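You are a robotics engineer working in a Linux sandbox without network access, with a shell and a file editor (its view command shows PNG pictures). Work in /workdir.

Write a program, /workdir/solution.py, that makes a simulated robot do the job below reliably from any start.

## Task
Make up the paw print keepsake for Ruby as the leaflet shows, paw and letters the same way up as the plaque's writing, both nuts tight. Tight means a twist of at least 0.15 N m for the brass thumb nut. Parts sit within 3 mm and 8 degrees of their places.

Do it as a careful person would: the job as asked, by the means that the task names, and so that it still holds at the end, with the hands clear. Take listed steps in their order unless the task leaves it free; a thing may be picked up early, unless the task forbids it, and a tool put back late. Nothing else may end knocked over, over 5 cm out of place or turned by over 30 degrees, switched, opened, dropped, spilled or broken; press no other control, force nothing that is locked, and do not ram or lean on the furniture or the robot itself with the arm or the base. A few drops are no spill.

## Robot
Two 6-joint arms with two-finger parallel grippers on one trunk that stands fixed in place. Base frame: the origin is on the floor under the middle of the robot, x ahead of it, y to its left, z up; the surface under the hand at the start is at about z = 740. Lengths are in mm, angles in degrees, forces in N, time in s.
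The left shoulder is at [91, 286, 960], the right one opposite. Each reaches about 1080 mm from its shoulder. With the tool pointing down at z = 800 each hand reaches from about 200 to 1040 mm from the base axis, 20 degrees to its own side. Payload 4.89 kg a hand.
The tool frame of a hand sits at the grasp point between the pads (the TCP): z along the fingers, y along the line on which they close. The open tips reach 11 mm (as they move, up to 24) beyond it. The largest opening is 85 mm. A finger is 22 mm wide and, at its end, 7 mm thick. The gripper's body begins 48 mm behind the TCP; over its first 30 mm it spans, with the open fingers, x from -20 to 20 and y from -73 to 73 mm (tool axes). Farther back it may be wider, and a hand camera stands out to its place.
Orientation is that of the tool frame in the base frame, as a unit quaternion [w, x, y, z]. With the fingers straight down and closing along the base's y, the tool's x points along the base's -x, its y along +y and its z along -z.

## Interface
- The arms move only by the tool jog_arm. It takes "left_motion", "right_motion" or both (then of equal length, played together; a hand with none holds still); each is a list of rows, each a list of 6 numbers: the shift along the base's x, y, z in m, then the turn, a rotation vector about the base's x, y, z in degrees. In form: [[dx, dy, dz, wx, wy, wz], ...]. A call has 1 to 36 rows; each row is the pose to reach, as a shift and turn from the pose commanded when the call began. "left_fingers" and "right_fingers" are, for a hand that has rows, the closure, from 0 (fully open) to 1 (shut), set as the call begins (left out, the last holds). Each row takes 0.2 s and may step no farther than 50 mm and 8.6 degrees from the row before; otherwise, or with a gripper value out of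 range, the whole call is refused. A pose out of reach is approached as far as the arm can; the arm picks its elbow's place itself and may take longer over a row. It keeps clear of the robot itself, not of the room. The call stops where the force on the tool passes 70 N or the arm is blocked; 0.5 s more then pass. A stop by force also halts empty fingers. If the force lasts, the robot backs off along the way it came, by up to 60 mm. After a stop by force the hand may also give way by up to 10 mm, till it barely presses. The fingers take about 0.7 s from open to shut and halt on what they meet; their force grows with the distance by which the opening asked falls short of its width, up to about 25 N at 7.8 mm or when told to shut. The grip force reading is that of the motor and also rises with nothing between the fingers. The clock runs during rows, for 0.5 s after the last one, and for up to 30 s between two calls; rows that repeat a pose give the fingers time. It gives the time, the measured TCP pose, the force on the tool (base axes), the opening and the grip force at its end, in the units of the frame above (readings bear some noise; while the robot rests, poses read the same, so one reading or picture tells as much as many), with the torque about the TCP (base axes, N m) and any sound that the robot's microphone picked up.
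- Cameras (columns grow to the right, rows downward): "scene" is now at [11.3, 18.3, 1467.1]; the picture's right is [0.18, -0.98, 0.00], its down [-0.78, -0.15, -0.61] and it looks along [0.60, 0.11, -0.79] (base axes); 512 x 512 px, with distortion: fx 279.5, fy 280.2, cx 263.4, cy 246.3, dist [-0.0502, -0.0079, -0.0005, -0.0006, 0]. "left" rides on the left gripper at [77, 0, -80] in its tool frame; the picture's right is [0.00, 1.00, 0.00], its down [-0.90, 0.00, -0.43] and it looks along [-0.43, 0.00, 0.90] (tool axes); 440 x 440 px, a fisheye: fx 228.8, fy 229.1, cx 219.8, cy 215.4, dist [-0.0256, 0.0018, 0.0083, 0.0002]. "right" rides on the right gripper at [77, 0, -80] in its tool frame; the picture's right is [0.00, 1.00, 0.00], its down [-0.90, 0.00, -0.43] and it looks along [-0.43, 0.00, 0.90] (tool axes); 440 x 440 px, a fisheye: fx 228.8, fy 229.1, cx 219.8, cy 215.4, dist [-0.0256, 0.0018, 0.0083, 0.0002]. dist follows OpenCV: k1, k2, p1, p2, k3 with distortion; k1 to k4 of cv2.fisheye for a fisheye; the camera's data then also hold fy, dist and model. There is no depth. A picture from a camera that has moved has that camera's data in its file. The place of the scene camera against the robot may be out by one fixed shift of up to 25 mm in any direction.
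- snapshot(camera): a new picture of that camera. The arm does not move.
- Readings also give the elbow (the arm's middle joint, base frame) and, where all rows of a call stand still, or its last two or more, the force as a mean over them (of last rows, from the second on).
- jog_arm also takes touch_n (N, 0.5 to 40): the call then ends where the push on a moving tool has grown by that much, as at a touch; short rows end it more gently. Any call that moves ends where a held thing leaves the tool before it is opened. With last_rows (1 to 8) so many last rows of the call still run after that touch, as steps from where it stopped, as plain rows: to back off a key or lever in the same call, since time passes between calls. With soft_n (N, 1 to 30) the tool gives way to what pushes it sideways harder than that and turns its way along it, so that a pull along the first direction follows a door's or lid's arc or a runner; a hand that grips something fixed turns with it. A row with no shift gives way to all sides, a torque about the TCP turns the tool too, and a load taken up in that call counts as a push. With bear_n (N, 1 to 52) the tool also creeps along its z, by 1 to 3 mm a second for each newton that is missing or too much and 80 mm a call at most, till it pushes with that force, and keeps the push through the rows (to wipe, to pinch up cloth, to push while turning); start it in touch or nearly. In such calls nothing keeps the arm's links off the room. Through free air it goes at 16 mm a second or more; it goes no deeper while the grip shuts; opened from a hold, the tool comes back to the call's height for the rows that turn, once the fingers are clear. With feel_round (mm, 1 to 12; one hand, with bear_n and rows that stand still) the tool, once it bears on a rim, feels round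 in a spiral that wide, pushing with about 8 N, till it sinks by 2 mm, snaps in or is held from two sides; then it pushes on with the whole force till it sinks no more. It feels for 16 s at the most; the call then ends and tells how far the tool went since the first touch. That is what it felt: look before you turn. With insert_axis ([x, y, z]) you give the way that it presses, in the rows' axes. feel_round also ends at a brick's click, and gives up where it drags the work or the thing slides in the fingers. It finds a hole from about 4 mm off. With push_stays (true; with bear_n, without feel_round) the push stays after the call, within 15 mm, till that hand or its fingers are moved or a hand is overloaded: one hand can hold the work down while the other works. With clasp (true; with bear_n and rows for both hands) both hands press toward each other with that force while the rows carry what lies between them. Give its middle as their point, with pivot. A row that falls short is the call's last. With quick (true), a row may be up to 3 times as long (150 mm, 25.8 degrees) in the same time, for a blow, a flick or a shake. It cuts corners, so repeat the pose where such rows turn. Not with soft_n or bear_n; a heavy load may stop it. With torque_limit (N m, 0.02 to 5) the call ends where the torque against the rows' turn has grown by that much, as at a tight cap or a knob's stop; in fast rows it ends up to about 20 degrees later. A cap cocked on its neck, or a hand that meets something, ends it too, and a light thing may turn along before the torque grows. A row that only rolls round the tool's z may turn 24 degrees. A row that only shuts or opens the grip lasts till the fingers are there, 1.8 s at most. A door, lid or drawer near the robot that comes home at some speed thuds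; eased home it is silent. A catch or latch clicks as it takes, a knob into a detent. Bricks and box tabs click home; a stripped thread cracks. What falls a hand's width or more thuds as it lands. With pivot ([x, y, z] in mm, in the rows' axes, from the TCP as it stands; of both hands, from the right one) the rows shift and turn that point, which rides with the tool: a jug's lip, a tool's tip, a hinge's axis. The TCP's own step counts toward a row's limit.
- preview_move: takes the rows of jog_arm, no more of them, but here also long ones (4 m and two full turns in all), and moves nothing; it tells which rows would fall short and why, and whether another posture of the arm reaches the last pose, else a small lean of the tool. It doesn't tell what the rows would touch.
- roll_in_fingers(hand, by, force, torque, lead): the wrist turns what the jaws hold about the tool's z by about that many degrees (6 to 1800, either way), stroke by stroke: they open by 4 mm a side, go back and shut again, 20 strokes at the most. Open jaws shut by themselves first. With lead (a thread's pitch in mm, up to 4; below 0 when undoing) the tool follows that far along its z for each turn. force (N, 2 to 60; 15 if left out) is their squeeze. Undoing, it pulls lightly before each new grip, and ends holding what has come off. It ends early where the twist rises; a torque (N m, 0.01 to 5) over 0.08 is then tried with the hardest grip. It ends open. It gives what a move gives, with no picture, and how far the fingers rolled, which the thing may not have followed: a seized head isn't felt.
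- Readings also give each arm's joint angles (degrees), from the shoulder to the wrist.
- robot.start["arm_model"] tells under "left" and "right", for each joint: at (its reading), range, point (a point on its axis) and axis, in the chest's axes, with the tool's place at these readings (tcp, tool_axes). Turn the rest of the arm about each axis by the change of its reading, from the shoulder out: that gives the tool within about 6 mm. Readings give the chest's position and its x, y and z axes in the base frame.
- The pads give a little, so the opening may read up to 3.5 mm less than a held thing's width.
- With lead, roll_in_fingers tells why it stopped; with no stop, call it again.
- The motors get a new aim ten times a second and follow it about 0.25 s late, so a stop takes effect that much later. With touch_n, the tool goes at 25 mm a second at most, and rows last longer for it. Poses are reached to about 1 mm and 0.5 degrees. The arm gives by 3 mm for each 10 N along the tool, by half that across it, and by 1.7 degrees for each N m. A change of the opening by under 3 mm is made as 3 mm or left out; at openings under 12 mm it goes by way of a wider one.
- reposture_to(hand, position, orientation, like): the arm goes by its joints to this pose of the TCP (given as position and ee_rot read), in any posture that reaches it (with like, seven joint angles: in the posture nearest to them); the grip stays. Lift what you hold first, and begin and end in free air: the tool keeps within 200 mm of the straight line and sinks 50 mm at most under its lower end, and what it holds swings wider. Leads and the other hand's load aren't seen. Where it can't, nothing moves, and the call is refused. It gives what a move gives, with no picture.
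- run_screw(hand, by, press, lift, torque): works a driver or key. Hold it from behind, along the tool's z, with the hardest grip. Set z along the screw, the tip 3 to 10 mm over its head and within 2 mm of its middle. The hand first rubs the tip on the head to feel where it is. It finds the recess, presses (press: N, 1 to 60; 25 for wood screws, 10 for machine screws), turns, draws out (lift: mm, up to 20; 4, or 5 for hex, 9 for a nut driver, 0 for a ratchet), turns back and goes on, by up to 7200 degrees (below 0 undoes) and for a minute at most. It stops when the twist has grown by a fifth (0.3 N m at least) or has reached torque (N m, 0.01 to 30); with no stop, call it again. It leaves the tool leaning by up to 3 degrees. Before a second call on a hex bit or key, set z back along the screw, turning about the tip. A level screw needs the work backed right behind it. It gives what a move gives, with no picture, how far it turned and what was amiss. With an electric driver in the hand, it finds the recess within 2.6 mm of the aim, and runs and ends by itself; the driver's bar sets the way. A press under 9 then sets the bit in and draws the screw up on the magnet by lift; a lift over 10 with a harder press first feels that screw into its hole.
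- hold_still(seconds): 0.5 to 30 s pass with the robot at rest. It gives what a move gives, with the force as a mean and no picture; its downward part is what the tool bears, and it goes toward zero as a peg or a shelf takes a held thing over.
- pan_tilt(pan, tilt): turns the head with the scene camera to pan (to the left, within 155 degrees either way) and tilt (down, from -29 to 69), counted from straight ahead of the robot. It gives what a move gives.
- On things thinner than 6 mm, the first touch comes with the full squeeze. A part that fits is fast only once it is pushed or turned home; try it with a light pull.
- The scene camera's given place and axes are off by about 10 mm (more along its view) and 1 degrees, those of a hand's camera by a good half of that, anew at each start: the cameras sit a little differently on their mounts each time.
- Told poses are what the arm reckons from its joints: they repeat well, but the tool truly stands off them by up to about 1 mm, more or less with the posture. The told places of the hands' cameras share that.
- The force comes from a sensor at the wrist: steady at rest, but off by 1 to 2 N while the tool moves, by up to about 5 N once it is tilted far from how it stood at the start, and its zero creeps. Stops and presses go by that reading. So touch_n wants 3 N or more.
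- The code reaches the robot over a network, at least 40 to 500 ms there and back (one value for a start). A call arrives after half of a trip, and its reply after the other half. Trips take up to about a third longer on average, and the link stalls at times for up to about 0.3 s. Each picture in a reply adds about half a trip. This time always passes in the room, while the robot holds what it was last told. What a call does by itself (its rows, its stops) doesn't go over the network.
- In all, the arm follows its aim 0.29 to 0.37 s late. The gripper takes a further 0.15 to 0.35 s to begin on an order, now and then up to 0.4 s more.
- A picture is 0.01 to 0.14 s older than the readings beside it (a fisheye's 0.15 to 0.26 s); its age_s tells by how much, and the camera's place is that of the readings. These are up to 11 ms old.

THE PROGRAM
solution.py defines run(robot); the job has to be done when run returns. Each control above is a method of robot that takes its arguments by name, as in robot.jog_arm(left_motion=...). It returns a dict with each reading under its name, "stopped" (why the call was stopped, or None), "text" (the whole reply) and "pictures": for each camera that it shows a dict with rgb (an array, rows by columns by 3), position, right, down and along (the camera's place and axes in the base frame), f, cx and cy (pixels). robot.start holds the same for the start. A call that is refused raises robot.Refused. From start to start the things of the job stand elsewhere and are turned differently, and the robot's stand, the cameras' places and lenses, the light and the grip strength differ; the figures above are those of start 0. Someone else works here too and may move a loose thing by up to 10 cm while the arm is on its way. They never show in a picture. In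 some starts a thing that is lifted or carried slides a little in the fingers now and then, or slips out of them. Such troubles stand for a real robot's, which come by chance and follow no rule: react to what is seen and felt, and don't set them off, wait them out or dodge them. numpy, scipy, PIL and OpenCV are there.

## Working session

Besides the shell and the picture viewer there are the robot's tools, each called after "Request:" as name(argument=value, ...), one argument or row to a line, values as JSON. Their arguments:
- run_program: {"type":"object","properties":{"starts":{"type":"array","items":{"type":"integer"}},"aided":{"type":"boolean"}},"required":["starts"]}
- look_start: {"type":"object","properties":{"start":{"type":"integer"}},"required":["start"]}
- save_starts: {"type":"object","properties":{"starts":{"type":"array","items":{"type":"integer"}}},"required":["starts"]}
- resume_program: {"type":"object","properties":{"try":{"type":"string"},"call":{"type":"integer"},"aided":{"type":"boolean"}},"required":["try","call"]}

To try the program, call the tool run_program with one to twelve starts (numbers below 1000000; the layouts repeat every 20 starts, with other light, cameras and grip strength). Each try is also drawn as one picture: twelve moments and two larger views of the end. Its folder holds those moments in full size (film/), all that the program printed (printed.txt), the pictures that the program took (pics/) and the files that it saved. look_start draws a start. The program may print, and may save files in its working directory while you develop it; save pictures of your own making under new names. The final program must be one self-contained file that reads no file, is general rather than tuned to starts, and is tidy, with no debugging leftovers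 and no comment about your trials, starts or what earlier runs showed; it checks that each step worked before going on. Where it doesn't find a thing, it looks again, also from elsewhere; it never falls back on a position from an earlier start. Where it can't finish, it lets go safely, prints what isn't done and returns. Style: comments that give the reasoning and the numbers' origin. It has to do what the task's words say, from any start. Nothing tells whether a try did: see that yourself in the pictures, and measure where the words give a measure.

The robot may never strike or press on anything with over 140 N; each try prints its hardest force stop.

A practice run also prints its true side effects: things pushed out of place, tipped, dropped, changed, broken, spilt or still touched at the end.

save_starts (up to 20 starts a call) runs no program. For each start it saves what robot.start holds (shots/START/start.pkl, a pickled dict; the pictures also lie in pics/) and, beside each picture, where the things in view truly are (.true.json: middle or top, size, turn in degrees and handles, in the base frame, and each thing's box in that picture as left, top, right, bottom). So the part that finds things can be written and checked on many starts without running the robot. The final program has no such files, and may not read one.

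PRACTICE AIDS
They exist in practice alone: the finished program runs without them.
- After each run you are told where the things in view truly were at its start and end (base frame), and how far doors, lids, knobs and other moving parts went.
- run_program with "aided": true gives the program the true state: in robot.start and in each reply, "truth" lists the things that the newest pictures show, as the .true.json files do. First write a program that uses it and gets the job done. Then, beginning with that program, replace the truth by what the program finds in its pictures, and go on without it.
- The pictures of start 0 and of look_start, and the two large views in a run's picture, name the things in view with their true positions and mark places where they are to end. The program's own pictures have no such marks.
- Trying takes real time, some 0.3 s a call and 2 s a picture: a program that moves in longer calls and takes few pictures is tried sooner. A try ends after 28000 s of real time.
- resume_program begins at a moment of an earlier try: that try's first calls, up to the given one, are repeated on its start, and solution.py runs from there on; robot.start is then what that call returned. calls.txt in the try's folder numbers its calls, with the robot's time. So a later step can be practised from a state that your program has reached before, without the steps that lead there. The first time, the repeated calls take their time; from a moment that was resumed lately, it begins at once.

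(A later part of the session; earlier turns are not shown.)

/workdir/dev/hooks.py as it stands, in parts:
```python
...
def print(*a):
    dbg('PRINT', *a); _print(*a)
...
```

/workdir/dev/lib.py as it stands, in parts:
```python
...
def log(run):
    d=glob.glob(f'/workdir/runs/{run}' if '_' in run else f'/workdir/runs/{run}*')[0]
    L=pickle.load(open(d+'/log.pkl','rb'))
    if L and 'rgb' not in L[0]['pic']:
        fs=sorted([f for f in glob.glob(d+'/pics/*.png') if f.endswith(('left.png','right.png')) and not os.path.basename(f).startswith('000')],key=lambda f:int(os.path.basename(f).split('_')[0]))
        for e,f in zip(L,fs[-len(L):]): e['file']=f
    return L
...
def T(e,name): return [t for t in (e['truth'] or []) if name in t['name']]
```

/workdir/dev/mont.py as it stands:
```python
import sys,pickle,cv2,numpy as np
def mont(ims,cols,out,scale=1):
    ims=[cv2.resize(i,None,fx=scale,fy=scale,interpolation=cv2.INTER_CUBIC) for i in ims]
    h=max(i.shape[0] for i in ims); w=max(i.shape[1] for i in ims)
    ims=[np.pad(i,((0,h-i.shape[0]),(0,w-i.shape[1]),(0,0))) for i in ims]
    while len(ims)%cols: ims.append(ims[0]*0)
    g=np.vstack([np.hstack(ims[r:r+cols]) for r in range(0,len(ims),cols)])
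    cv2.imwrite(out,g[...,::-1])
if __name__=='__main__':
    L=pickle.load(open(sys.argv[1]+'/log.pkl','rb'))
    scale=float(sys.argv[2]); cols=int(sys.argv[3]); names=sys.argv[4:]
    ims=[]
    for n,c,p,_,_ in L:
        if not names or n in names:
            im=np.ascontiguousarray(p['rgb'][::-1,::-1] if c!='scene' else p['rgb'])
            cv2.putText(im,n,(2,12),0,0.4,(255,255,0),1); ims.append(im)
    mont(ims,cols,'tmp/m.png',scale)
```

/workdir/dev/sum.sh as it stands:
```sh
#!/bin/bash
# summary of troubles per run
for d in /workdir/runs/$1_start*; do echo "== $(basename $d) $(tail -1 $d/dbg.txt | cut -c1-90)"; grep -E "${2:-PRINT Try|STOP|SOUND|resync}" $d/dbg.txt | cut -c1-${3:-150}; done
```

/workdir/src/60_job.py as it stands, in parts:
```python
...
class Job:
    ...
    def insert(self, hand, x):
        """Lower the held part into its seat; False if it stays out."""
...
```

```bash
cd /workdir; dev/sum.sh 022 "PRINT Try|STOP|SOUND|resync|screw|nut |short" 220
```

```text
== 022_start102 [1155 #99 c444] PRINT The keepsake is made up and both nuts are tight.
[225 #37 c131] PRINT Try 1 of 10: the letter B is not where it was seen.
[456 #69 c263] STOP jog_arm stopped in row 3 (right hand): it sank and bears again, or is held from two sides; the commanded pose is now the measured one
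[532 #77 c297] resync [ 0.93 -0.6  -2.06 -0.65 -0.32 -0.  ]
[536 #78 c300] find nut [array([ 813.19, -319.43,  756.  ,    0.  ]), array([ 807.95, -258.81,  756.  ,    0.  ])]
[543 #80 c306] located nut [ 813.11 -319.65  758.27    0.  ] 0.6 90.0 0
[561 #82 c315] follow nut 0.72
[571 #84 c322] follow nut 0.87
[586 #84 c332] resync [ 0.16 -0.16  1.73 -0.29  0.24 -0.06]
[642 #84 c334] screw 900 0.1 [   0.56    0.24   -0.07 -179.49    0.      0.66] 900.0 39.5 None
[704 #84 c337] screw 900 0.1 [  -0.34    0.74   -1.57 -179.81    0.16    0.66] 900.0 40.5 None
[740 #84 c340] screw 900 0.1 [  -0.04    0.04   -0.67 -131.82   -0.08   -0.2 ] 326.0 40.5 the twist at the wrist rose to the torque asked for
[748 #85 c344] follow nut 1.0
[748 #85 c344] seated nut [ 0.08  0.23  0.    0.   -0.    0.  ]
[755 #86 c347] find nut [array([ 807.51, -258.79,  756.  ,    0.  ])]
[762 #88 c353] located nut [ 807.12 -258.19  758.96    0.  ] 0.65 90.0 0
[780 #90 c362] follow nut 0.56
[790 #92 c369] follow nut 0.87
[867 #92 c380] screw 900 0.1 [ 1.03 -2.15 -1.44  0.25 -0.98  0.11] 900.0 40.8 None
[932 #92 c382] screw 900 0.1 [-1.87  0.15 -2.14 -0.4   0.32 -0.86] 900.0 40.5 None
[970 #92 c384] screw 900 0.1 [ 0.13 -0.55 -0.84 50.62 -0.35 -0.07] 345.0 40.5 the twist at the wrist rose to the torque asked for
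[977 #93 c388] follow nut 1.0
[977 #93 c388] seated nut [-0.35 -0.02  0.    0.   -0.    0.  ]
[1018 #96 c405] follow nut 1.0
[1018 #96 c405] nut [-0.08  0.4 ]
[1031 #96 c409] screw 60 0.35 [ -0.6   -0.43  -0.3  -60.1    0.26  -0.02] 60.0 40.5 None
[1044 #96 c411] screw 60 0.2 [ -0.2    0.37   0.4  -60.25  -0.07  -0.36] 60.0 39.2 None
[1063 #96 c413] screw 60 0.17 [ -0.5    0.17  -0.1  -10.88  -0.07   0.09] 36.0 39.2 the twist at the wrist rose to the torque asked for
[1109 #99 c434] follow nut 0.9
[1109 #99 c434] nut [-0.42 -0.65]
[1132 #99 c438] screw 60 0.35 [  0.15  -0.31  -0.07 -34.46   0.33  -0.15] 60.0 40.5 None
[1147 #99 c440] screw 60 0.2 [-0.15 -0.61 -0.07 -9.64 -0.19 -0.13] 0.0 40.5 the twist at the wrist rose to the torque asked for
== 022_start107 [1236 #100 c442] PRINT The keepsake is made up and both nuts are tight.
[472 #64 c240] short right 3 aim [629.29  25.7  810.35 -89.11   0.24   0.08] pose [626.79  26.4  785.85 -90.32   0.08  -0.24] [27.5, 44.3, 0.0, 82.6, 126.7, 89.9, 117.8] t: 471.7|left_position: [450.0, 559.8, 1021.7]|lef
[486 #65 c246] resync [-0.71  1.45 -2.22  0.81 -0.    0.  ]
[522 #71 c266] PRINT Try 1 of 10: the pane slid in the fingers.
[610 #78 c303] resync [ 0.52  0.18 -2.    0.32  0.    0.16]
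[613 #79 c306] find nut [array([ 856.52, -260.51,  756.  ,    0.  ]), array([ 856.93, -198.6 ,  756.  ,    0.  ])]
[620 #81 c312] located nut [ 855.95 -260.32  757.6     0.  ] 0.58 90.0 0
[640 #83 c321] follow nut 0.6
[651 #85 c328] follow nut 0.67
[720 #85 c337] screw 900 0.1 [  -1.36   -0.27   -0.94 -180.15    0.57    0.58] 900.0 41.2 None
[784 #85 c340] screw 900 0.1 [   1.64    0.23   -3.24 -180.23   -0.16   -0.31] 900.0 41.2 None
[820 #85 c343] screw 900 0.1 [  -0.26    0.33   -0.84 -131.92    0.03    0.27] 328.0 40.4 the twist at the wrist rose to the torque asked for
[830 #86 c347] follow nut 0.82
[830 #86 c347] seated nut [ 0.53  0.37  0.    0.   -0.    0.  ]
[836 #87 c350] find nut [array([ 856.99, -198.11,  756.  ,    0.  ])]
[844 #89 c356] located nut [ 855.07 -198.29  757.8     0.  ] 0.67 90.0 0
[864 #91 c365] follow nut 0.58
[875 #93 c372] follow nut 0.69
[948 #93 c378] screw 900 0.1 [-0.7   0.   -1.1   0.08  0.   -0.  ] 900.0 40.8 None
[1012 #93 c380] screw 900 0.1 [ 1.1  -0.2  -1.8   0.41 -0.   -0.97] 900.0 41.2 None
[1051 #93 c382] screw 900 0.1 [-1.   -0.1  -0.3  44.07  0.03  0.32] 338.0 40.4 the twist at the wrist rose to the torque asked for
[1058 #94 c386] follow nut 0.53
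[1058 #94 c386] seated nut [ 0.39 -0.34  0.    0.   -0.    0.  ]
[1101 #97 c403] follow nut 0.85
[1101 #97 c403] nut [-0.93  0.68]
[1116 #97 c407] screw 60 0.35 [ -0.2    0.16   0.61 -59.74   0.12   0.2 ] 60.0 40.8 None
[1128 #97 c409] screw 60 0.2 [ -0.4   -0.04  -0.59 -60.51   0.16   0.04] 60.0 40.8 None
[1145 #97 c411] screw 60 0.17 [ 0.   -0.04  0.51 -0.26  0.02 -0.26] 0.0 40.8 the twist at the wrist rose to the torque asked for
[1196 #100 c432] follow nut 0.8
[1196 #100 c432] nut [ 0.39 -0.55]
[1211 #100 c436] screw 60 0.35 [  0.08  -0.78   0.43 -60.1    0.36  -0.07] 60.0 40.4 None
[1227 #100 c438] screw 60 0.2 [-0.52  0.32 -0.17 -2.16 -0.22  0.14] 0.0 39.6 the twist at the wrist rose to the torque asked for
== 022_start124 [1341 #113 c490] PRINT The keepsake is made up and both nuts are tight.
[400 #58 c210] STOP jog_arm stopped in row 3 (right hand): it sank and bears again, or is held from two sides; the commanded pose is now the measured one
[482 #69 c252] PRINT Try 1 of 10: the fingers missed the pane.
[503 #72 c264] PRINT Try 2 of 10: the pane is not where it was seen.
[533 #78 c280] PRINT Try 3 of 10: the pane is not where it was seen.
[635 #88 c325] resync [ 0.29 -1.24 -2.19  0.16  0.08  0.24]
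[638 #89 c328] find nut [array([ 815.07, -296.79,  756.  ,    0.  ]), array([ 815.3, -235. ,  756. ,    0. ])]
[646 #91 c334] located nut [ 814.78 -296.81  757.75    0.  ] 0.7 90.0 0
[666 #93 c343] follow nut 0.76
[677 #95 c350] follow nut 0.9
[742 #95 c357] screw 900 0.1 [   1.2     0.3    -2.3  -179.83    1.22    0.08] 900.0 41.3 None
[806 #95 c360] screw 900 0.1 [   0.6     0.2    -2.7  -179.83    1.7     0.08] 900.0 40.8 None
[843 #95 c363] screw 900 0.1 [   0.3    -0.5    -1.5  -136.93    1.71   -0.22] 323.0 40.3 the twist at the wrist rose to the torque asked for
[852 #96 c367] follow nut 1.0
[852 #96 c367] seated nut [ 0.18  0.01  0.    0.   -0.    0.  ]
[859 #97 c370] find nut [array([ 815.04, -234.76,  756.  ,    0.  ])]
[867 #99 c376] located nut [ 813.45 -235.3   758.52    0.  ] 0.62 90.0 0
[888 #101 c385] follow nut 0.62
[898 #103 c392] follow nut 0.87
[972 #103 c399] screw 900 0.1 [-1.1  -0.5  -1.2  -0.65  0.57  1.05] 900.0 41.3 None
[1038 #103 c401] screw 900 0.1 [ 0.7  -0.3  -3.1   0.16 -0.81  0.33] 900.0 41.3 None
[1078 #103 c403] screw 900 0.1 [ 0.1  -0.7  -0.7  39.2  -0.14  0.07] 343.0 40.3 the twist at the wrist rose to the torque asked for
[1085 #104 c407] follow nut 0.97
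[1085 #104 c407] seated nut [-0.3   0.16  0.    0.   -0.    0.  ]
[1129 #107 c424] follow nut 1.0
[1129 #107 c424] nut [-0.24  0.18]
[1144 #107 c428] screw 60 0.35 [ -0.19  -0.36   0.19 -60.1    0.06   0.1 ] 60.0 40.8 None
[1161 #107 c430] screw 60 0.2 [-0.49 -0.26 -0.51 -0.57  0.    0.  ] 0.0 39.6 the twist at the wrist rose to the torque asked for
[1212 #110 c451] follow nut 0.9
[1212 #110 c451] nut [0.6  0.17]
[1226 #110 c455] screw 60 0.35 [  0.43   0.59  -0.39 -60.41   0.06   0.1 ] 60.0 40.3 None
[1238 #110 c457] screw 60 0.2 [  0.63   0.19   0.31 -59.84  -0.11  -0.2 ] 60.0 40.3 None
[1250 #110 c459] screw 60 0.17 [ -0.67   0.49   0.31 -59.74   0.26  -0.02] 60.0 39.6 None
[1250 #110 c459] PRINT Try 1 of 10: the thumb nut did not show its twist.
[1300 #113 c480] follow nut 0.9
[1300 #113 c480] nut [ 0.29 -0.5 ]
[1315 #113 c484] screw 60 0.35 [  0.06  -1.08  -0.05 -60.25  -0.2    0.11] 60.0 40.3 None
[1332 #113 c486] screw 60 0.2 [ 0.06  0.22  0.35 -7.41  0.16 -0.03] 0.0 40.3 the twist at the wrist rose to the torque asked for
== 022_start145 [1086 #98 c426] PRINT The keepsake is made up and both nuts are tight.
[349 #58 c211] STOP jog_arm stopped in row 3 (right hand): it sank and bears again, or is held from two sides; the commanded pose is now the measured one
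[426 #69 c258] STOP jog_arm stopped in row 6 (right hand): the held thing left the tool; the commanded pose is now the measured one
[426 #69 c258] PRINT Try 1 of 10: the right hand was stopped in row 6 (right hand): the held thing left the tool; the commanded pose is now the measured one.
[493 #76 c289] resync [-0.02 -1.19 -1.93 -0.4  -0.08  0.08]
[496 #77 c292] find nut [array([ 835.66, -367.84,  756.  ,    0.  ]), array([ 845.91, -306.49,  756.  ,    0.  ])]
[503 #79 c298] located nut [ 836.58 -367.86  757.85    0.  ] 0.57 90.0 0
[520 #81 c307] follow nut 0.61
[529 #83 c314] follow nut 0.84
[588 #83 c318] screw 900 0.1 [  -1.5    -1.     -1.02 -180.15   -0.      0.37] 900.0 40.5 None
[649 #83 c321] screw 900 0.1 [  -1.     -1.2    -1.62 -180.15    0.89   -0.36] 900.0 40.9 None
[684 #83 c324] screw 900 0.1 [   0.4     0.5    -0.82 -124.92   -0.     -0.54] 337.0 40.5 the twist at the wrist rose to the torque asked for
[693 #84 c328] follow nut 0.92
[693 #84 c328] seated nut [ 0.53  0.18 -0.    0.   -0.    0.  ]
[699 #85 c331] find nut [array([ 846.17, -305.99,  756.  ,    0.  ])]
[706 #87 c337] located nut [ 845.28 -306.72  757.82    0.  ] 0.52 90.0 0
[724 #89 c346] follow nut 0.67
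[733 #91 c353] follow nut 0.7
[806 #91 c362] screw 900 0.1 [-1.11 -1.09 -0.46 -0.76  0.57 -0.2 ] 900.0 40.5 None
[869 #91 c364] screw 900 0.1 [-2.71 -1.89 -2.36  0.37  0.56 -0.05] 900.0 39.1 None
[906 #91 c366] screw 900 0.1 [-1.71  0.71 -0.86 56.1   0.49 -0.45] 347.0 39.1 the twist at the wrist rose to the torque asked for
[913 #92 c370] follow nut 0.62
[913 #92 c370] seated nut [ 0.05 -0.19  0.    0.   -0.    0.  ]
[952 #95 c387] follow nut 0.85
[952 #95 c387] nut [0.5  0.39]
[965 #95 c391] screw 60 0.35 [  0.35   0.15  -0.29 -60.25   0.1   -0.06] 60.0 40.5 None
[978 #95 c393] screw 60 0.2 [  0.45   0.35  -0.59 -60.     0.1   -0.06] 60.0 39.1 None
[995 #95 c395] screw 60 0.17 [ -0.45  -0.25  -0.29 -16.93  -0.34  -0.12] 11.0 39.1 the twist at the wrist rose to the torque asked for
[1040 #98 c416] follow nut 0.92
[1040 #98 c416] nut [-0.79 -0.8 ]
[1063 #98 c420] screw 60 0.35 [ -0.18  -0.1   -0.01 -60.41   0.2   -0.11] 40.0 40.5 the twist at the wrist rose to the torque asked for
[1078 #98 c422] screw 60 0.2 [ 0.12 -0.    0.39 -1.18 -0.22  0.14] 0.0 40.5 the twist at the wrist rose to the torque asked for
== 022_start21 [1295 #110 c498] PRINT The keepsake is made up and both nuts are tight.
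[133 #23 c75] PRINT Try 1 of 10: the letter R is not where it was seen.
[159 #28 c92] PRINT Try 2 of 10: the letter R slid in the fingers.
[335 #54 c197] PRINT Try 1 of 10: the letter Y slid in the fingers.
[463 #71 c265] STOP jog_arm stopped in row 3 (right hand): it sank and bears again, or is held from two sides; the commanded pose is now the measured one
[517 #77 c295] STOP jog_arm stopped in row 3 (right hand): it sank and bears again, or is held from two sides; the commanded pose is now the measured one
[606 #85 c337] resync [ 0.22 -0.27 -2.58  0.16 -0.41 -0.08]
[609 #86 c340] find nut [array([ 806.57, -339.17,  756.  ,    0.  ]), array([ 805.02, -277.77,  756.  ,    0.  ])]
[616 #88 c346] located nut [ 806.57 -339.1   758.13    0.  ] 0.77 90.0 0
[634 #90 c355] follow nut 0.51
[644 #92 c362] follow nut 0.61
[708 #92 c368] screw 900 0.1 [  -0.34    0.49   -0.94 -179.84    0.73    0.89] 900.0 40.7 None
[772 #92 c371] screw 900 0.1 [   0.26    1.29   -1.24 -180.      0.56   -0.4 ] 900.0 40.7 None
[809 #92 c374] screw 900 0.1 [   0.26    0.69   -0.74 -131.65    0.28    0.4 ] 323.0 40.3 the twist at the wrist rose to the torque asked for
[818 #93 c378] follow nut 0.78
[818 #93 c378] seated nut [-0.29  0.16  0.    0.   -0.    0.  ]
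[824 #94 c381] find nut [array([ 804.97, -277.8 ,  756.  ,    0.  ])]
[831 #96 c387] located nut [ 803.96 -276.95  758.18    0.  ] 0.63 90.0 0
[850 #98 c396] follow nut 0.45
[860 #100 c403] follow nut 0.6
[929 #100 c407] screw 900 0.1 [ 0.36 -1.02 -0.05  0.19  0.22  0.83] 900.0 40.7 None
[995 #100 c409] screw 900 0.1 [-1.64 -0.72 -2.35 -0.12 -1.08  0.67] 900.0 40.7 None
[1034 #100 c411] screw 900 0.1 [-1.44  0.78 -0.65 46.24 -0.26 -0.53] 342.0 40.3 the twist at the wrist rose to the torque asked for
[1041 #101 c415] follow nut 0.52
[1041 #101 c415] seated nut [ 0.42 -0.1   0.    0.   -0.    0.  ]
[1082 #104 c432] follow nut 0.62
[1082 #104 c432] nut [-0.62  1.28]
[1096 #104 c436] screw 60 0.35 [ -0.72  -0.24  -0.29 -60.1    0.47   0.13] 60.0 40.3 None
[1109 #104 c438] screw 60 0.2 [ -0.32   0.46  -0.09 -59.84  -0.07  -0.36] 60.0 39.5 None
[1121 #104 c440] screw 60 0.17 [ -1.42  -0.44   0.91 -60.    -0.06  -0.1 ] 60.0 39.5 None
[1121 #104 c440] PRINT Try 1 of 10: the thumb nut did not show its twist.
[1169 #107 c461] follow nut 0.65
[1169 #107 c461] nut [-0.36  0.97]
[1186 #107 c465] screw 60 0.35 [ -1.3   -0.31   0.25 -59.9   -0.06  -0.1 ] 60.0 39.9 None
[1202 #107 c467] screw 60 0.2 [-0.6  -0.71  0.15 -1.08 -0.16  0.04] 0.0 40.7 the twist at the wrist rose to the torque asked for
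[1250 #110 c488] follow nut 0.88
[1250 #110 c488] nut [ 0.07 -0.12]
[1272 #110 c492] screw 60 0.35 [ 1.1   0.54  0.56 -8.08  0.25  0.03] 40.0 40.3 the twist at the wrist rose to the torque asked for
[1287 #110 c494] screw 60 0.2 [ 0.3   0.74 -0.04 -7.    0.25  0.03] 0.0 40.3 the twist at the wrist rose to the torque asked for
== 022_start43 [1167 #97 c448] PRINT The keepsake is made up and both nuts are tight.
[418 #64 c249] STOP jog_arm stopped in row 3 (right hand): it sank and bears again, or is held from two sides; the commanded pose is now the measured one
[492 #72 c284] resync [ 0.6  -0.42 -1.63 -0.16 -0.16 -0.49]
[495 #73 c287] find nut [array([ 857.33, -237.05,  756.  ,    0.  ]), array([ 855.43, -175.77,  756.  ,    0.  ])]
[501 #75 c293] located nut [ 857.12 -237.52  758.78    0.  ] 0.68 90.0 0
[518 #77 c302] follow nut 0.56
[528 #79 c309] follow nut 0.8
[589 #79 c314] screw 900 0.1 [   0.36   -0.07   -0.91 -180.43   -0.48   -0.52] 900.0 41.3 None
[652 #79 c317] screw 900 0.1 [   0.06   -0.27   -2.91 -179.61    0.41    0.05] 900.0 41.3 None
[688 #79 c320] screw 900 0.1 [   0.26    0.43   -1.01 -136.95    0.68   -0.06] 324.0 40.2 the twist at the wrist rose to the torque asked for
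[697 #80 c324] follow nut 0.98
[697 #80 c324] seated nut [-0.05 -0.11  0.    0.   -0.    0.  ]
[703 #81 c327] find nut [array([ 855.63, -175.22,  756.  ,    0.  ])]
[710 #83 c333] located nut [ 853.82 -175.7   758.71    0.  ] 0.58 90.0 0
[728 #85 c342] follow nut 0.6
[737 #87 c349] follow nut 0.86
[808 #87 c355] screw 900 0.1 [ 0.    0.1  -1.6   0.32  0.73  0.41] 900.0 41.3 None
[872 #87 c357] screw 900 0.1 [-0.2   0.   -2.6   0.16 -0.49  0.16] 900.0 40.9 None
[911 #87 c359] screw 900 0.1 [ 0.6   0.6  -0.7  42.33 -0.23 -0.09] 334.0 40.2 the twist at the wrist rose to the torque asked for
[917 #88 c363] follow nut 0.98
[917 #88 c363] seated nut [-0.33 -0.15  0.    0.   -0.    0.  ]
[957 #91 c380] follow nut 1.0
[957 #91 c380] nut [-0.42  0.82]
[972 #91 c384] screw 60 0.35 [ -1.23  -0.01   0.1  -59.59  -0.06  -0.1 ] 60.0 40.2 None
[983 #91 c386] screw 60 0.2 [ -0.43   0.29   0.   -60.41  -0.1    0.06] 60.0 39.5 None
[994 #91 c388] screw 60 0.17 [ -0.03  -0.21   0.4  -60.15  -0.18   0.37] 60.0 40.2 None
[994 #91 c388] PRINT Try 1 of 10: the thumb nut did not show its twist.
[1041 #94 c409] follow nut 1.0
[1041 #94 c409] nut [-0.47  0.41]
[1056 #94 c413] screw 60 0.35 [ -1.24  -0.1   -0.46 -59.74   0.2   -0.12] 60.0 39.5 None
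[1067 #94 c415] screw 60 0.2 [ -1.04   0.5    0.14 -59.84   0.02   0.26] 60.0 39.9 None
[1084 #94 c417] screw 60 0.17 [  0.06   0.5   -0.56 -16.35  -0.16   0.02] 16.0 40.2 the twist at the wrist rose to the torque asked for
[1130 #97 c438] follow nut 0.98
[1130 #97 c438] nut [ 0.76 -0.39]
[1144 #97 c442] screw 60 0.35 [ -0.17  -0.16   0.13 -60.25  -0.27  -0.24] 60.0 40.2 None
[1160 #97 c444] screw 60 0.2 [ 1.13 -0.16  0.43 -4.42  0.1   0.06] 0.0 39.5 the twist at the wrist rose to the torque asked for
```

View /workdir/runs/022_start21/film.png

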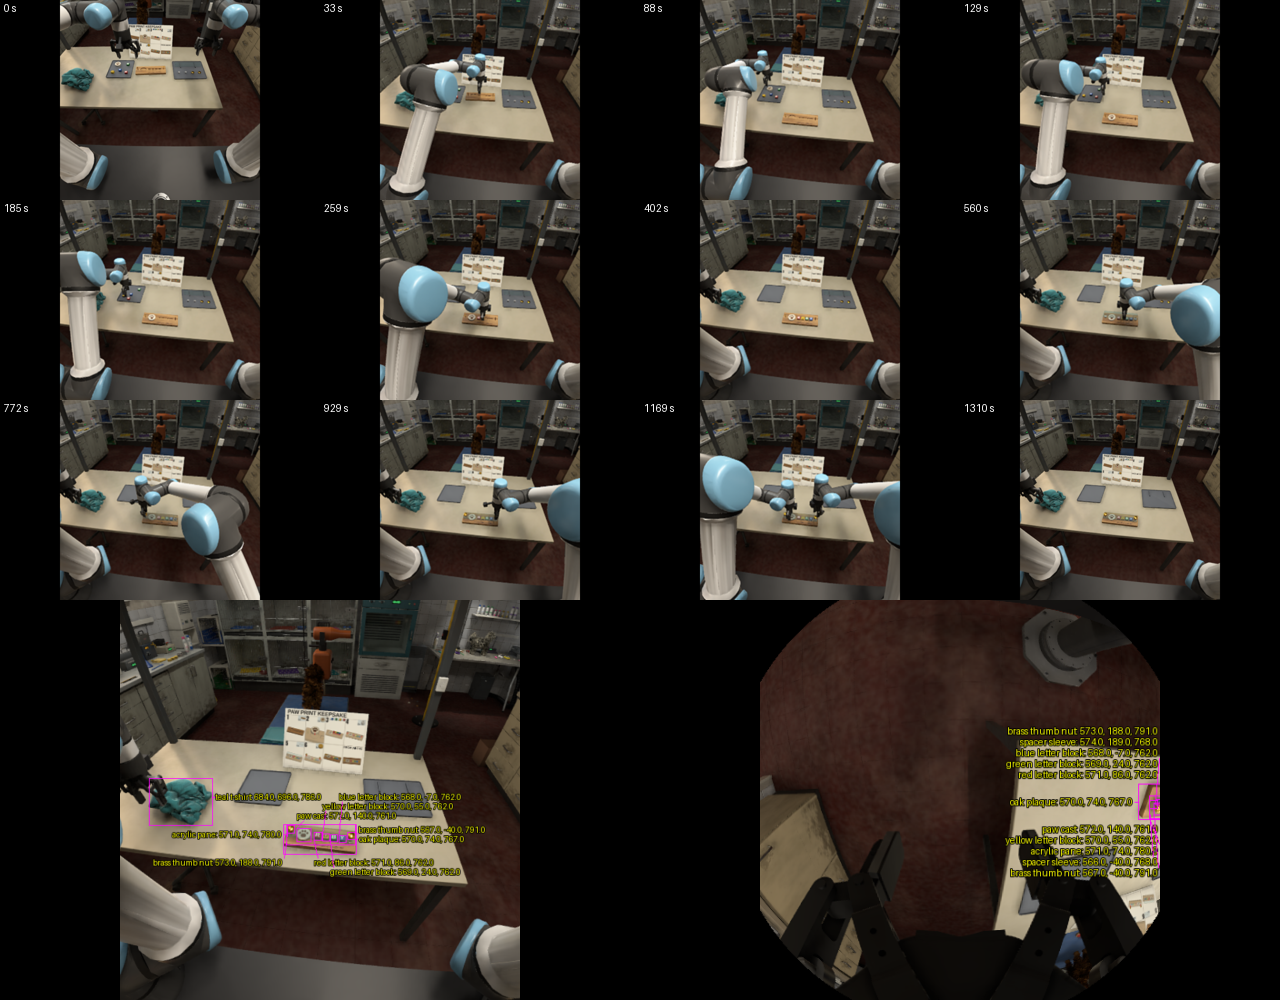

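```bash
cd /workdir; grep -n -E "paw" runs/022_start21/dbg.txt | head; sed -n 376,390p runs/022_start43/calls.txt; cat dev/lib.py; python3 - <<'E'
import sys; sys.path.insert(0,'dev')
from lib import *
L=log('022_start21')
last=None
for i,e in enumerate(L):
    try:
        p=T(e,'paw'); q=T(e,'plaque')
    except Exception as ex: continue
    if p is None or q is None: continue
    d=round(float(p['yaw']-q['yaw']),1)
    if d!=last: print(i,e['name'],e['call'],e['t'],d, q['yaw'])
    last=d
E
```

```text
8:[83 #14 c43] find paw [array([905.33, 418.28, 761.  , -89.76])]
9:[90 #16 c49] located paw [905.48 418.39 760.91 -90.43] 0.84 -89.76 0
12:[107 #18 c57] follow paw 0.74
15:[109 #19 c59] follow paw 0.79
19:[119 #20 c65] follow paw 0.93
20:[119 #20 c65] seated paw [ 0.04  0.28  0.    4.83 -0.    0.  ]
376 948.5 s jog_arm
377 950.2 s jog_arm
378 955.4 s jog_arm
379 957.3 s jog_arm
380 957.4 s snapshot
381 959.4 s jog_arm
382 962.1 s jog_arm
383 963.5 s jog_arm
384 971.8 s roll_in_fingers
385 975.2 s jog_arm
386 982.9 s roll_in_fingers
387 986.3 s jog_arm
388 994.4 s roll_in_fingers
389 996.1 s jog_arm
390 998.2 s jog_arm
import glob, pickle, json, os, sys
def dbg(*a): pass
for f in sorted(glob.glob('/workdir/src/*.py')): exec(compile(open(f).read(), f, 'exec'))
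from mont import mont
np.set_printoptions(precision=2, suppress=True, linewidth=200)
def u8(a): return np.ascontiguousarray(np.clip(a,0,255).astype(np.uint8))
def log(run):
    d=glob.glob(f'/workdir/runs/{run}' if '_' in run else f'/workdir/runs/{run}*')[0]
    L=pickle.load(open(d+'/log.pkl','rb'))
    if L and 'rgb' not in L[0]['pic']:
        fs=sorted([f for f in glob.glob(d+'/pics/*.png') if f.endswith(('left.png','right.png')) and not os.path.basename(f).startswith('000')],key=lambda f:int(os.path.basename(f).split('_')[0]))
        for e,f in zip(L,fs[-len(L):]): e['file']=f
    return L
def V(e):
    if 'rgb' not in e['pic']: e['pic']['rgb']=cv2.imread(e['file'])[...,::-1].copy()
    return View(e['pic'],e['mount'],e['gap'],e.get('lift',0))
def label(im,t):
    im=u8(im); cv2.putText(im,str(t),(2,12),0,0.45,(255,255,0),1); return im
def overlay(v,shape,at,scale=2,reach=1.5,box=None):
    im=u8(cv2.resize(v.rgb,None,fx=scale,fy=scale,interpolation=cv2.INTER_CUBIC))
    for e in shape(to_own(at,v.eye)):
        e=e.only(v.sees(to_base(at,e.points)))
        if not len(e.points): continue
        for p in v.project(to_base(at,e.points)): cv2.circle(im,tuple(int(x) for x in (p+.5)*scale),1,(255,0,0),-1)
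        t=trace(v,at,e,reach); m=np.abs(misses(v,at,t))<0.8
        for p in t[1][m]: cv2.circle(im,tuple(int(x) for x in (p+.5)*scale),1,(0,255,0),-1)
    if box:
        c=(v.project(at[:3])*scale).astype(int); b=box*scale
        im=np.pad(im,((b,b),(b,b),(0,0)))[c[1]:c[1]+2*b,c[0]:c[0]+2*b]
    return u8(im[::-1,::-1])
def T(e,name): return [t for t in (e['truth'] or []) if name in t['name']]Traceback (most recent call last):
  File "<stdin>", line 10, in <module>
TypeError: list indices must be integers or slices, not str
```

```bash
cd /workdir; sed -n 8,21p runs/022_start21/dbg.txt; python3 - <<'E'
import sys; sys.path.insert(0,'dev')
from lib import *
L=log('022_start21')
for i,e in enumerate(L[14:23]):
    print(i+14,e['name'],e['call'],[(t['centre'],t['yaw'],t.get('tilt')) for t in T(e,'paw')+T(e,'plaque')])
E
for r in 43 102 107 124 145; do grep -E "seated (paw|R|U|B|Y)" runs/022_start$r/dbg.txt | cut -c1-70; done
```

```text
[83 #14 c43] find paw [array([905.33, 418.28, 761.  , -89.76])]
[90 #16 c49] located paw [905.48 418.39 760.91 -90.43] 0.84 -89.76 0
[99 #17 c54] gripped [ 0.04 -0.09  0.01] 0.82 [  0.01   0.13 -12.17   0.     0.06   0.02] 55.9
[107 #18 c57] track [-0.34  0.18 -0.05] 1.0
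[107 #18 c57] follow paw 0.74
[107 #18 c57] hover [ 0.04  0.01 -0.    0.21  0.    0.  ] 55.9
[109 #19 c59] track [ 0.37 -0.33 -0.  ] 0.96
[109 #19 c59] follow paw 0.79
[109 #19 c59] hover [0.   0.   0.   0.06 0.   0.  ] 55.9
[115 #19 c62] lowered [ 0.35 -0.04  0.73 -0.16  0.06 -0.14] [-1.6, 0.9, 4.0]
[119 #20 c65] track [-0.37  0.28  0.03] 0.98
[119 #20 c65] follow paw 0.93
[119 #20 c65] seated paw [ 0.04  0.28  0.    4.83 -0.    0.  ]
[126 #21 c69] find R [array([790.  , 318.88, 763.5 , -82.07])]
14 find 43 [([905.0, 420.0, 752.0], -90.0, 0), ([570.0, 74.0, 767.0], -90.0, 0)]
15 pick 46 [([905.0, 420.0, 752.0], -90.0, 0), ([570.0, 74.0, 767.0], -90.0, 0)]
16 pick 49 [([905.0, 420.0, 752.0], -90.0, 0), ([570.0, 74.0, 767.0], -90.0, 0)]
17 pick 54 [([905.0, 420.0, 752.0], -90.0, 0), ([570.0, 74.0, 767.0], -90.0, 0)]
18 come_over 57 [([569.0, 140.0, 810.0], -90.0, 0), ([570.0, 74.0, 767.0], -90.0, 0)]
19 come_over 59 [([570.0, 140.0, 776.0], -90.0, 0), ([570.0, 74.0, 767.0], -90.0, 0)]
20 install 65 [([570.0, 140.0, 761.0], -85.0, 0), ([570.0, 74.0, 767.0], -90.0, 0)]
21 find 69 [([570.0, 140.0, 761.0], -85.0, 0), ([570.0, 74.0, 767.0], -90.0, 0)]
22 pick 72 [([570.0, 140.0, 761.0], -85.0, 0), ([570.0, 74.0, 767.0], -90.0, 0)]
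[117 #20 c64] seated paw [-0.51  0.23  0.   -0.3  -0.    0.  ]
[161 #27 c94] seated R [-0.08 -0.32  0.   -0.86 -0.    0.  ]
[210 #34 c126] seated U [-0.05 -0.19  0.    0.24 -0.    0.  ]
[248 #41 c151] seated B [-0.07 -0.    0.   -0.13 -0.    0.  ]
[298 #48 c183] seated Y [ 0.25 -0.37  0.   -0.13 -0.    0.  ]
[121 #20 c64] seated paw [-0.32  0.09  0.    0.22 -0.    0.  ]
[163 #27 c91] seated R [-0.27  0.09  0.   -0.44 -0.    0.  ]
[211 #34 c121] seated U [ 0.72  0.31  0.   -0.46 -0.    0.  ]
[279 #46 c163] seated B [ 0.43  0.56  0.    0.29 -0.    0.  ]
[331 #53 c196] seated Y [ 0.38 -0.31  0.    0.71 -0.    0.  ]
[143 #20 c71] seated paw [-0.46  0.57  0.    0.13 -0.    0.  ]
[186 #27 c96] seated R [ 0.21  0.12  0.    0.12 -0.    0.  ]
[232 #34 c123] seated U [-0.45 -0.25  0.   -0.27 -0.    0.  ]
[282 #41 c151] seated B [ 0.61  0.31  0.   -0.01 -0.    0.  ]
[332 #48 c179] seated Y [ 0.11 -0.14  0.    0.72 -0.    0.  ]
[130 #20 c64] seated paw [-0.31 -0.13  0.    0.2  -0.    0.  ]
[173 #27 c89] seated R [ 0.09 -0.02  0.    0.15 -0.    0.  ]
[224 #34 c118] seated U [ 0.05  0.23  0.   -1.1  -0.    0.  ]
[274 #41 c147] seated B [ 0.05 -0.37  0.    0.44 -0.    0.  ]
[322 #48 c174] seated Y [-0.01  0.17  0.    0.47 -0.    0.  ]
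[115 #20 c65] seated paw [-0.02 -0.49  0.    0.44 -0.    0.  ]
[157 #27 c94] seated R [-0.01 -0.    0.    0.15 -0.    0.  ]
[200 #34 c123] seated U [ 0.33 -0.04  0.   -0.13 -0.    0.  ]
[241 #41 c150] seated B [ 0.17  0.13  0.   -0.31 -0.    0.  ]
[283 #48 c177] seated Y [ 0.14 -0.11  0.   -0.15 -0.    0.  ]
```

```bash
cd /workdir; cp solution.py tmp/solution_022.py; cat > solution.py <<'E'
import numpy as np
def run(robot):
    def show(tag,r):
        print(tag, r['t'], 'tq', r['right_torque'], 'F', r['right_force'], 'gap', r['right_finger_gap'], 'gf', r['right_gripper_force'], 'q7', r['right_joint angles'][6], r.get('fingers rolled'), r['stopped'])
    z=[0]*6
    show('start',robot.start)
    r=robot.jog_arm(right_motion=[z]*3,right_fingers=1.0); show('grip',r)
    for i in range(20):
        r=robot.jog_arm(right_motion=[[0,0,0,0,0,-3]]*2); show(f'step{i}',r)
    r=robot.jog_arm(right_motion=[z]*3,right_fingers=0.5); show('open',r)
    for force,tq in ((60,0.2),(60,0.25),(60,0.3),(60,0.4),(30,0.2),(15,0.2)):
        r=robot.roll_in_fingers(hand='right',by=40,force=force,torque=tq,lead=1.0); show(f'roll {force} {tq}',r)
        print(r['text'][-400:].replace('\n','|'))
E
```

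```text
(no output)
```

Request:
resume_program(
  try="022_start43",
  call=383,
  aided=true,
)

```text
start 43: the program ran to its end; ended at 1051 s after 28 calls; force stops 0; side effects: none; picture: runs/023_start43/film.png
truly, at the start (base frame, mm): oak plaque middle [876.0, 137.0, 767.0], turned -7.0 degrees; paw cast middle [955.0, 470.0, 752.0], turned -90.0 degrees; red letter block middle [840.0, 370.0, 753.0], turned -82.0 degrees; yellow letter block middle [845.0, 492.0, 753.0], turned -96.0 degrees; green letter block middle [950.0, 372.0, 753.0], turned -100.0 degrees; blue letter block middle [870.0, 430.0, 753.0], turned -85.0 degrees; acrylic pane middle [960.0, -140.0, 758.0], turned -87.0 degrees; spacer sleeve middle [849.0, -50.0, 752.0], turned -87.0 degrees; spacer sleeve middle [852.0, -110.0, 752.0], turned -87.0 degrees; brass thumb nut middle [855.0, -175.0, 751.0], turned -87.0 degrees; brass thumb nut middle [858.0, -237.0, 751.0], turned -87.0 degrees; keepsake parts tray middle [898.0, -143.0, 747.0], turned -87.0 degrees
truly, at the end (base frame, mm): oak plaque middle [639.0, 144.0, 767.0], turned -92.0 degrees; paw cast middle [642.0, 211.0, 761.0], turned -92.0 degrees; red letter block middle [640.0, 157.0, 762.0], turned -92.0 degrees; yellow letter block middle [639.0, 125.0, 762.0], turned -91.0 degrees; green letter block middle [638.0, 94.0, 762.0], turned -92.0 degrees; blue letter block middle [637.0, 63.0, 762.0], turned -92.0 degrees; acrylic pane middle [639.0, 144.0, 780.0], turned -91.0 degrees; spacer sleeve middle [636.0, 31.0, 768.0], turned 109.0 degrees; spacer sleeve middle [643.0, 259.0, 768.0], turned -88.0 degrees; brass thumb nut middle [636.0, 31.0, 791.0], turned -82.0 degrees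; brass thumb nut middle [643.0, 258.0, 791.0], turned -92.0 degrees; keepsake parts tray middle [898.0, -143.0, 747.0], turned -87.0 degrees; keepsake parts tray middle [900.0, 430.0, 746.0], turned -90.0 degrees
0.1 q7 47.5 40.0 None
orce: [1.1, 1.0, 0.5]|right_mean force: [0.62, 0.81, 0.47]|right_torque: [-0.13, 0.16, -0.02]|right_finger_gap: 40.9|right_gripper_force: 0.1|right_joint angles: [27.5, 43.7, 0.0, 79.8, 123.3, 90.0, 47.5]|right_elbow: [316.9, -278.0, 1267.0]|chest position: [0.2, -0.1, 959.9]|chest axes: [[1.0, 0.0, 0.0], [0.0, 1.0, 0.0], [0.0, 0.0, 1.0]]|head pan, tilt: [4.9, 42.0]|fingers rolled: 40.0|strokes: 1
roll 60 0.3 1011.0 tq [-0.1, 0.12, -0.01] F [0.8, 0.7, -0.3] gap 40.2 gf 0.1 q7 87.4 40.0 None
rce: [0.8, 0.7, -0.3]|right_mean force: [0.68, 0.47, -0.81]|right_torque: [-0.1, 0.12, -0.01]|right_finger_gap: 40.2|right_gripper_force: 0.1|right_joint angles: [27.5, 43.6, 0.0, 80.0, 123.5, 90.1, 87.4]|right_elbow: [316.0, -277.7, 1268.1]|chest position: [0.2, -0.1, 959.9]|chest axes: [[1.0, 0.0, 0.0], [0.0, 1.0, 0.0], [0.0, 0.0, 1.0]]|head pan, tilt: [4.9, 42.0]|fingers rolled: 40.0|strokes: 1
roll 60 0.4 1017.5 tq [-0.11, 0.13, -0.03] F [0.9, 0.8, 0.1] gap 40.2 gf 0.1 q7 127.1 40.0 None
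rce: [0.9, 0.8, 0.1]|right_mean force: [0.6, 0.71, -0.45]|right_torque: [-0.11, 0.13, -0.03]|right_finger_gap: 40.2|right_gripper_force: 0.1|right_joint angles: [27.6, 43.5, 0.0, 80.1, 123.8, 90.2, 127.1]|right_elbow: [316.0, -277.7, 1268.1]|chest position: [0.2, -0.1, 959.9]|chest axes: [[1.0, 0.0, 0.0], [0.0, 1.0, 0.0], [0.0, 0.0, 1.0]]|head pan, tilt: [4.9, 42.0]|fingers rolled: 40.0|strokes: 1
roll 30 0.2 1038.3 tq [-0.04, 0.11, -0.03] F [0.8, 0.3, -0.4] gap 40.2 gf 0.1 q7 94.0 0.0 the twist at the wrist rose to the torque asked for
ight_torque: [-0.04, 0.11, -0.03]|right_finger_gap: 40.2|right_gripper_force: 0.1|right_joint angles: [27.5, 43.4, 0.0, 80.1, 123.6, 90.1, 94.0]|right_elbow: [316.1, -278.9, 1269.0]|chest position: [0.2, -0.1, 959.9]|chest axes: [[1.0, 0.0, 0.0], [0.0, 1.0, 0.0], [0.0, 0.0, 1.0]]|head pan, tilt: [4.9, 42.0]|fingers rolled: 0.0|strokes: 2|stopped: the twist at the wrist rose to the torque asked for
roll 15 0.2 1051.3 tq [-0.1, 0.08, -0.02] F [0.7, 0.8, 0.1] gap 39.5 gf 0.1 q7 95.5 0.0 the twist at the wrist rose to the torque asked for
right_torque: [-0.1, 0.08, -0.02]|right_finger_gap: 39.5|right_gripper_force: 0.1|right_joint angles: [27.6, 43.5, 0.0, 80.2, 123.6, 90.1, 95.5]|right_elbow: [316.0, -279.1, 1268.1]|chest position: [0.2, -0.1, 959.9]|chest axes: [[1.0, 0.0, 0.0], [0.0, 1.0, 0.0], [0.0, 0.0, 1.0]]|head pan, tilt: [4.9, 42.0]|fingers rolled: 0.0|strokes: 2|stopped: the twist at the wrist rose to the torque asked for
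```

```bash
cd /workdir; grep -v "^r*ight_\|^orce\|^rce\||" runs/023_start43/printed.txt | cut -c1-150
```

```text
start 963.5 tq [-0.05, 0.06, -0.01] F [0.6, 0.5, 0.6] gap 42.3 gf 0.0 q7 -92.6 None None
grip 965.4 tq [-0.14, 0.15, -0.01] F [1.6, 1.1, 0.5] gap 26.9 gf 25.1 q7 -92.7 None None
step0 966.5 tq [-0.13, 0.15, 0.16] F [0.7, 0.5, 1.0] gap 26.9 gf 24.9 q7 -89.9 None None
step1 967.7 tq [-0.07, 0.14, 0.13] F [0.9, 0.4, 0.7] gap 26.9 gf 25.2 q7 -87.0 None None
step2 968.8 tq [-0.09, 0.05, 0.12] F [0.5, 0.6, 0.5] gap 26.9 gf 24.6 q7 -83.8 None None
step3 970.0 tq [-0.08, 0.09, 0.05] F [0.7, 0.3, 0.8] gap 26.9 gf 24.3 q7 -80.7 None None
step4 971.1 tq [-0.12, 0.01, 0.0] F [0.2, 0.9, 0.5] gap 26.2 gf 25.2 q7 -77.8 None None
step5 972.2 tq [-0.09, 0.11, 0.08] F [0.6, 0.5, 0.3] gap 25.9 gf 24.5 q7 -74.6 None None
step6 973.4 tq [-0.17, 0.17, 0.16] F [1.1, 1.1, 0.5] gap 25.9 gf 24.8 q7 -71.8 None None
step7 974.5 tq [-0.14, 0.11, 0.21] F [1.1, 0.9, 0.0] gap 26.2 gf 24.9 q7 -68.9 None None
step8 975.7 tq [-0.08, 0.17, 0.24] F [0.7, 0.5, 1.2] gap 26.2 gf 25.0 q7 -66.2 None None
step9 976.8 tq [-0.08, 0.15, 0.04] F [-0.1, 0.9, 0.2] gap 26.2 gf 24.9 q7 -62.6 None None
step10 978.0 tq [-0.13, 0.07, 0.21] F [0.2, 1.2, 0.5] gap 26.2 gf 24.6 q7 -60.0 None None
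step11 979.1 tq [-0.14, 0.12, 0.04] F [1.1, 0.7, 0.4] gap 26.2 gf 25.2 q7 -56.9 None None
step12 980.2 tq [-0.03, 0.12, 0.03] F [0.9, 0.4, 0.6] gap 26.2 gf 25.2 q7 -53.7 None None
step13 981.4 tq [-0.13, 0.1, 0.03] F [0.8, 0.5, 0.7] gap 26.2 gf 24.8 q7 -50.9 None None
step14 982.5 tq [-0.16, 0.04, 0.04] F [0.6, 0.6, 0.4] gap 26.2 gf 24.6 q7 -47.9 None None
step15 983.7 tq [-0.01, 0.1, 0.03] F [0.7, 0.1, 0.9] gap 26.2 gf 24.7 q7 -44.8 None None
step16 984.8 tq [-0.03, 0.2, 0.02] F [1.3, 0.7, 0.5] gap 26.2 gf 24.9 q7 -41.8 None None
step17 985.9 tq [-0.16, -0.03, 0.07] F [-0.8, 0.5, 0.9] gap 26.2 gf 24.7 q7 -38.5 None None
step18 987.1 tq [-0.09, 0.06, 0.07] F [-0.1, 0.9, 0.5] gap 26.2 gf 24.6 q7 -35.8 None None
step19 988.2 tq [-0.03, 0.21, 0.04] F [1.2, 0.4, 0.3] gap 26.2 gf 25.2 q7 -32.8 None None
open 990.0 tq [-0.06, 0.14, -0.02] F [1.1, 0.4, 0.7] gap 42.7 gf 0.0 q7 -32.8 None None
roll 60 0.2 996.5 tq [-0.07, 0.16, -0.01] F [1.1, 0.5, -0.2] gap 39.5 gf 0.1 q7 7.3 40.0 None
roll 60 0.25 1004.0 tq [-0.13, 0.16, -0.02] F [1.1, 1.0, 0.5] gap 40.9 gf 0.1 q7 47.5 40.0 None
roll 60 0.3 1011.0 tq [-0.1, 0.12, -0.01] F [0.8, 0.7, -0.3] gap 40.2 gf 0.1 q7 87.4 40.0 None
roll 60 0.4 1017.5 tq [-0.11, 0.13, -0.03] F [0.9, 0.8, 0.1] gap 40.2 gf 0.1 q7 127.1 40.0 None
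roll 30 0.2 1038.3 tq [-0.04, 0.11, -0.03] F [0.8, 0.3, -0.4] gap 40.2 gf 0.1 q7 94.0 0.0 the twist at the wrist rose to the torque asked for
roll 15 0.2 1051.3 tq [-0.1, 0.08, -0.02] F [0.7, 0.8, 0.1] gap 39.5 gf 0.1 q7 95.5 0.0 the twist at the wrist rose to the torque asked for
```

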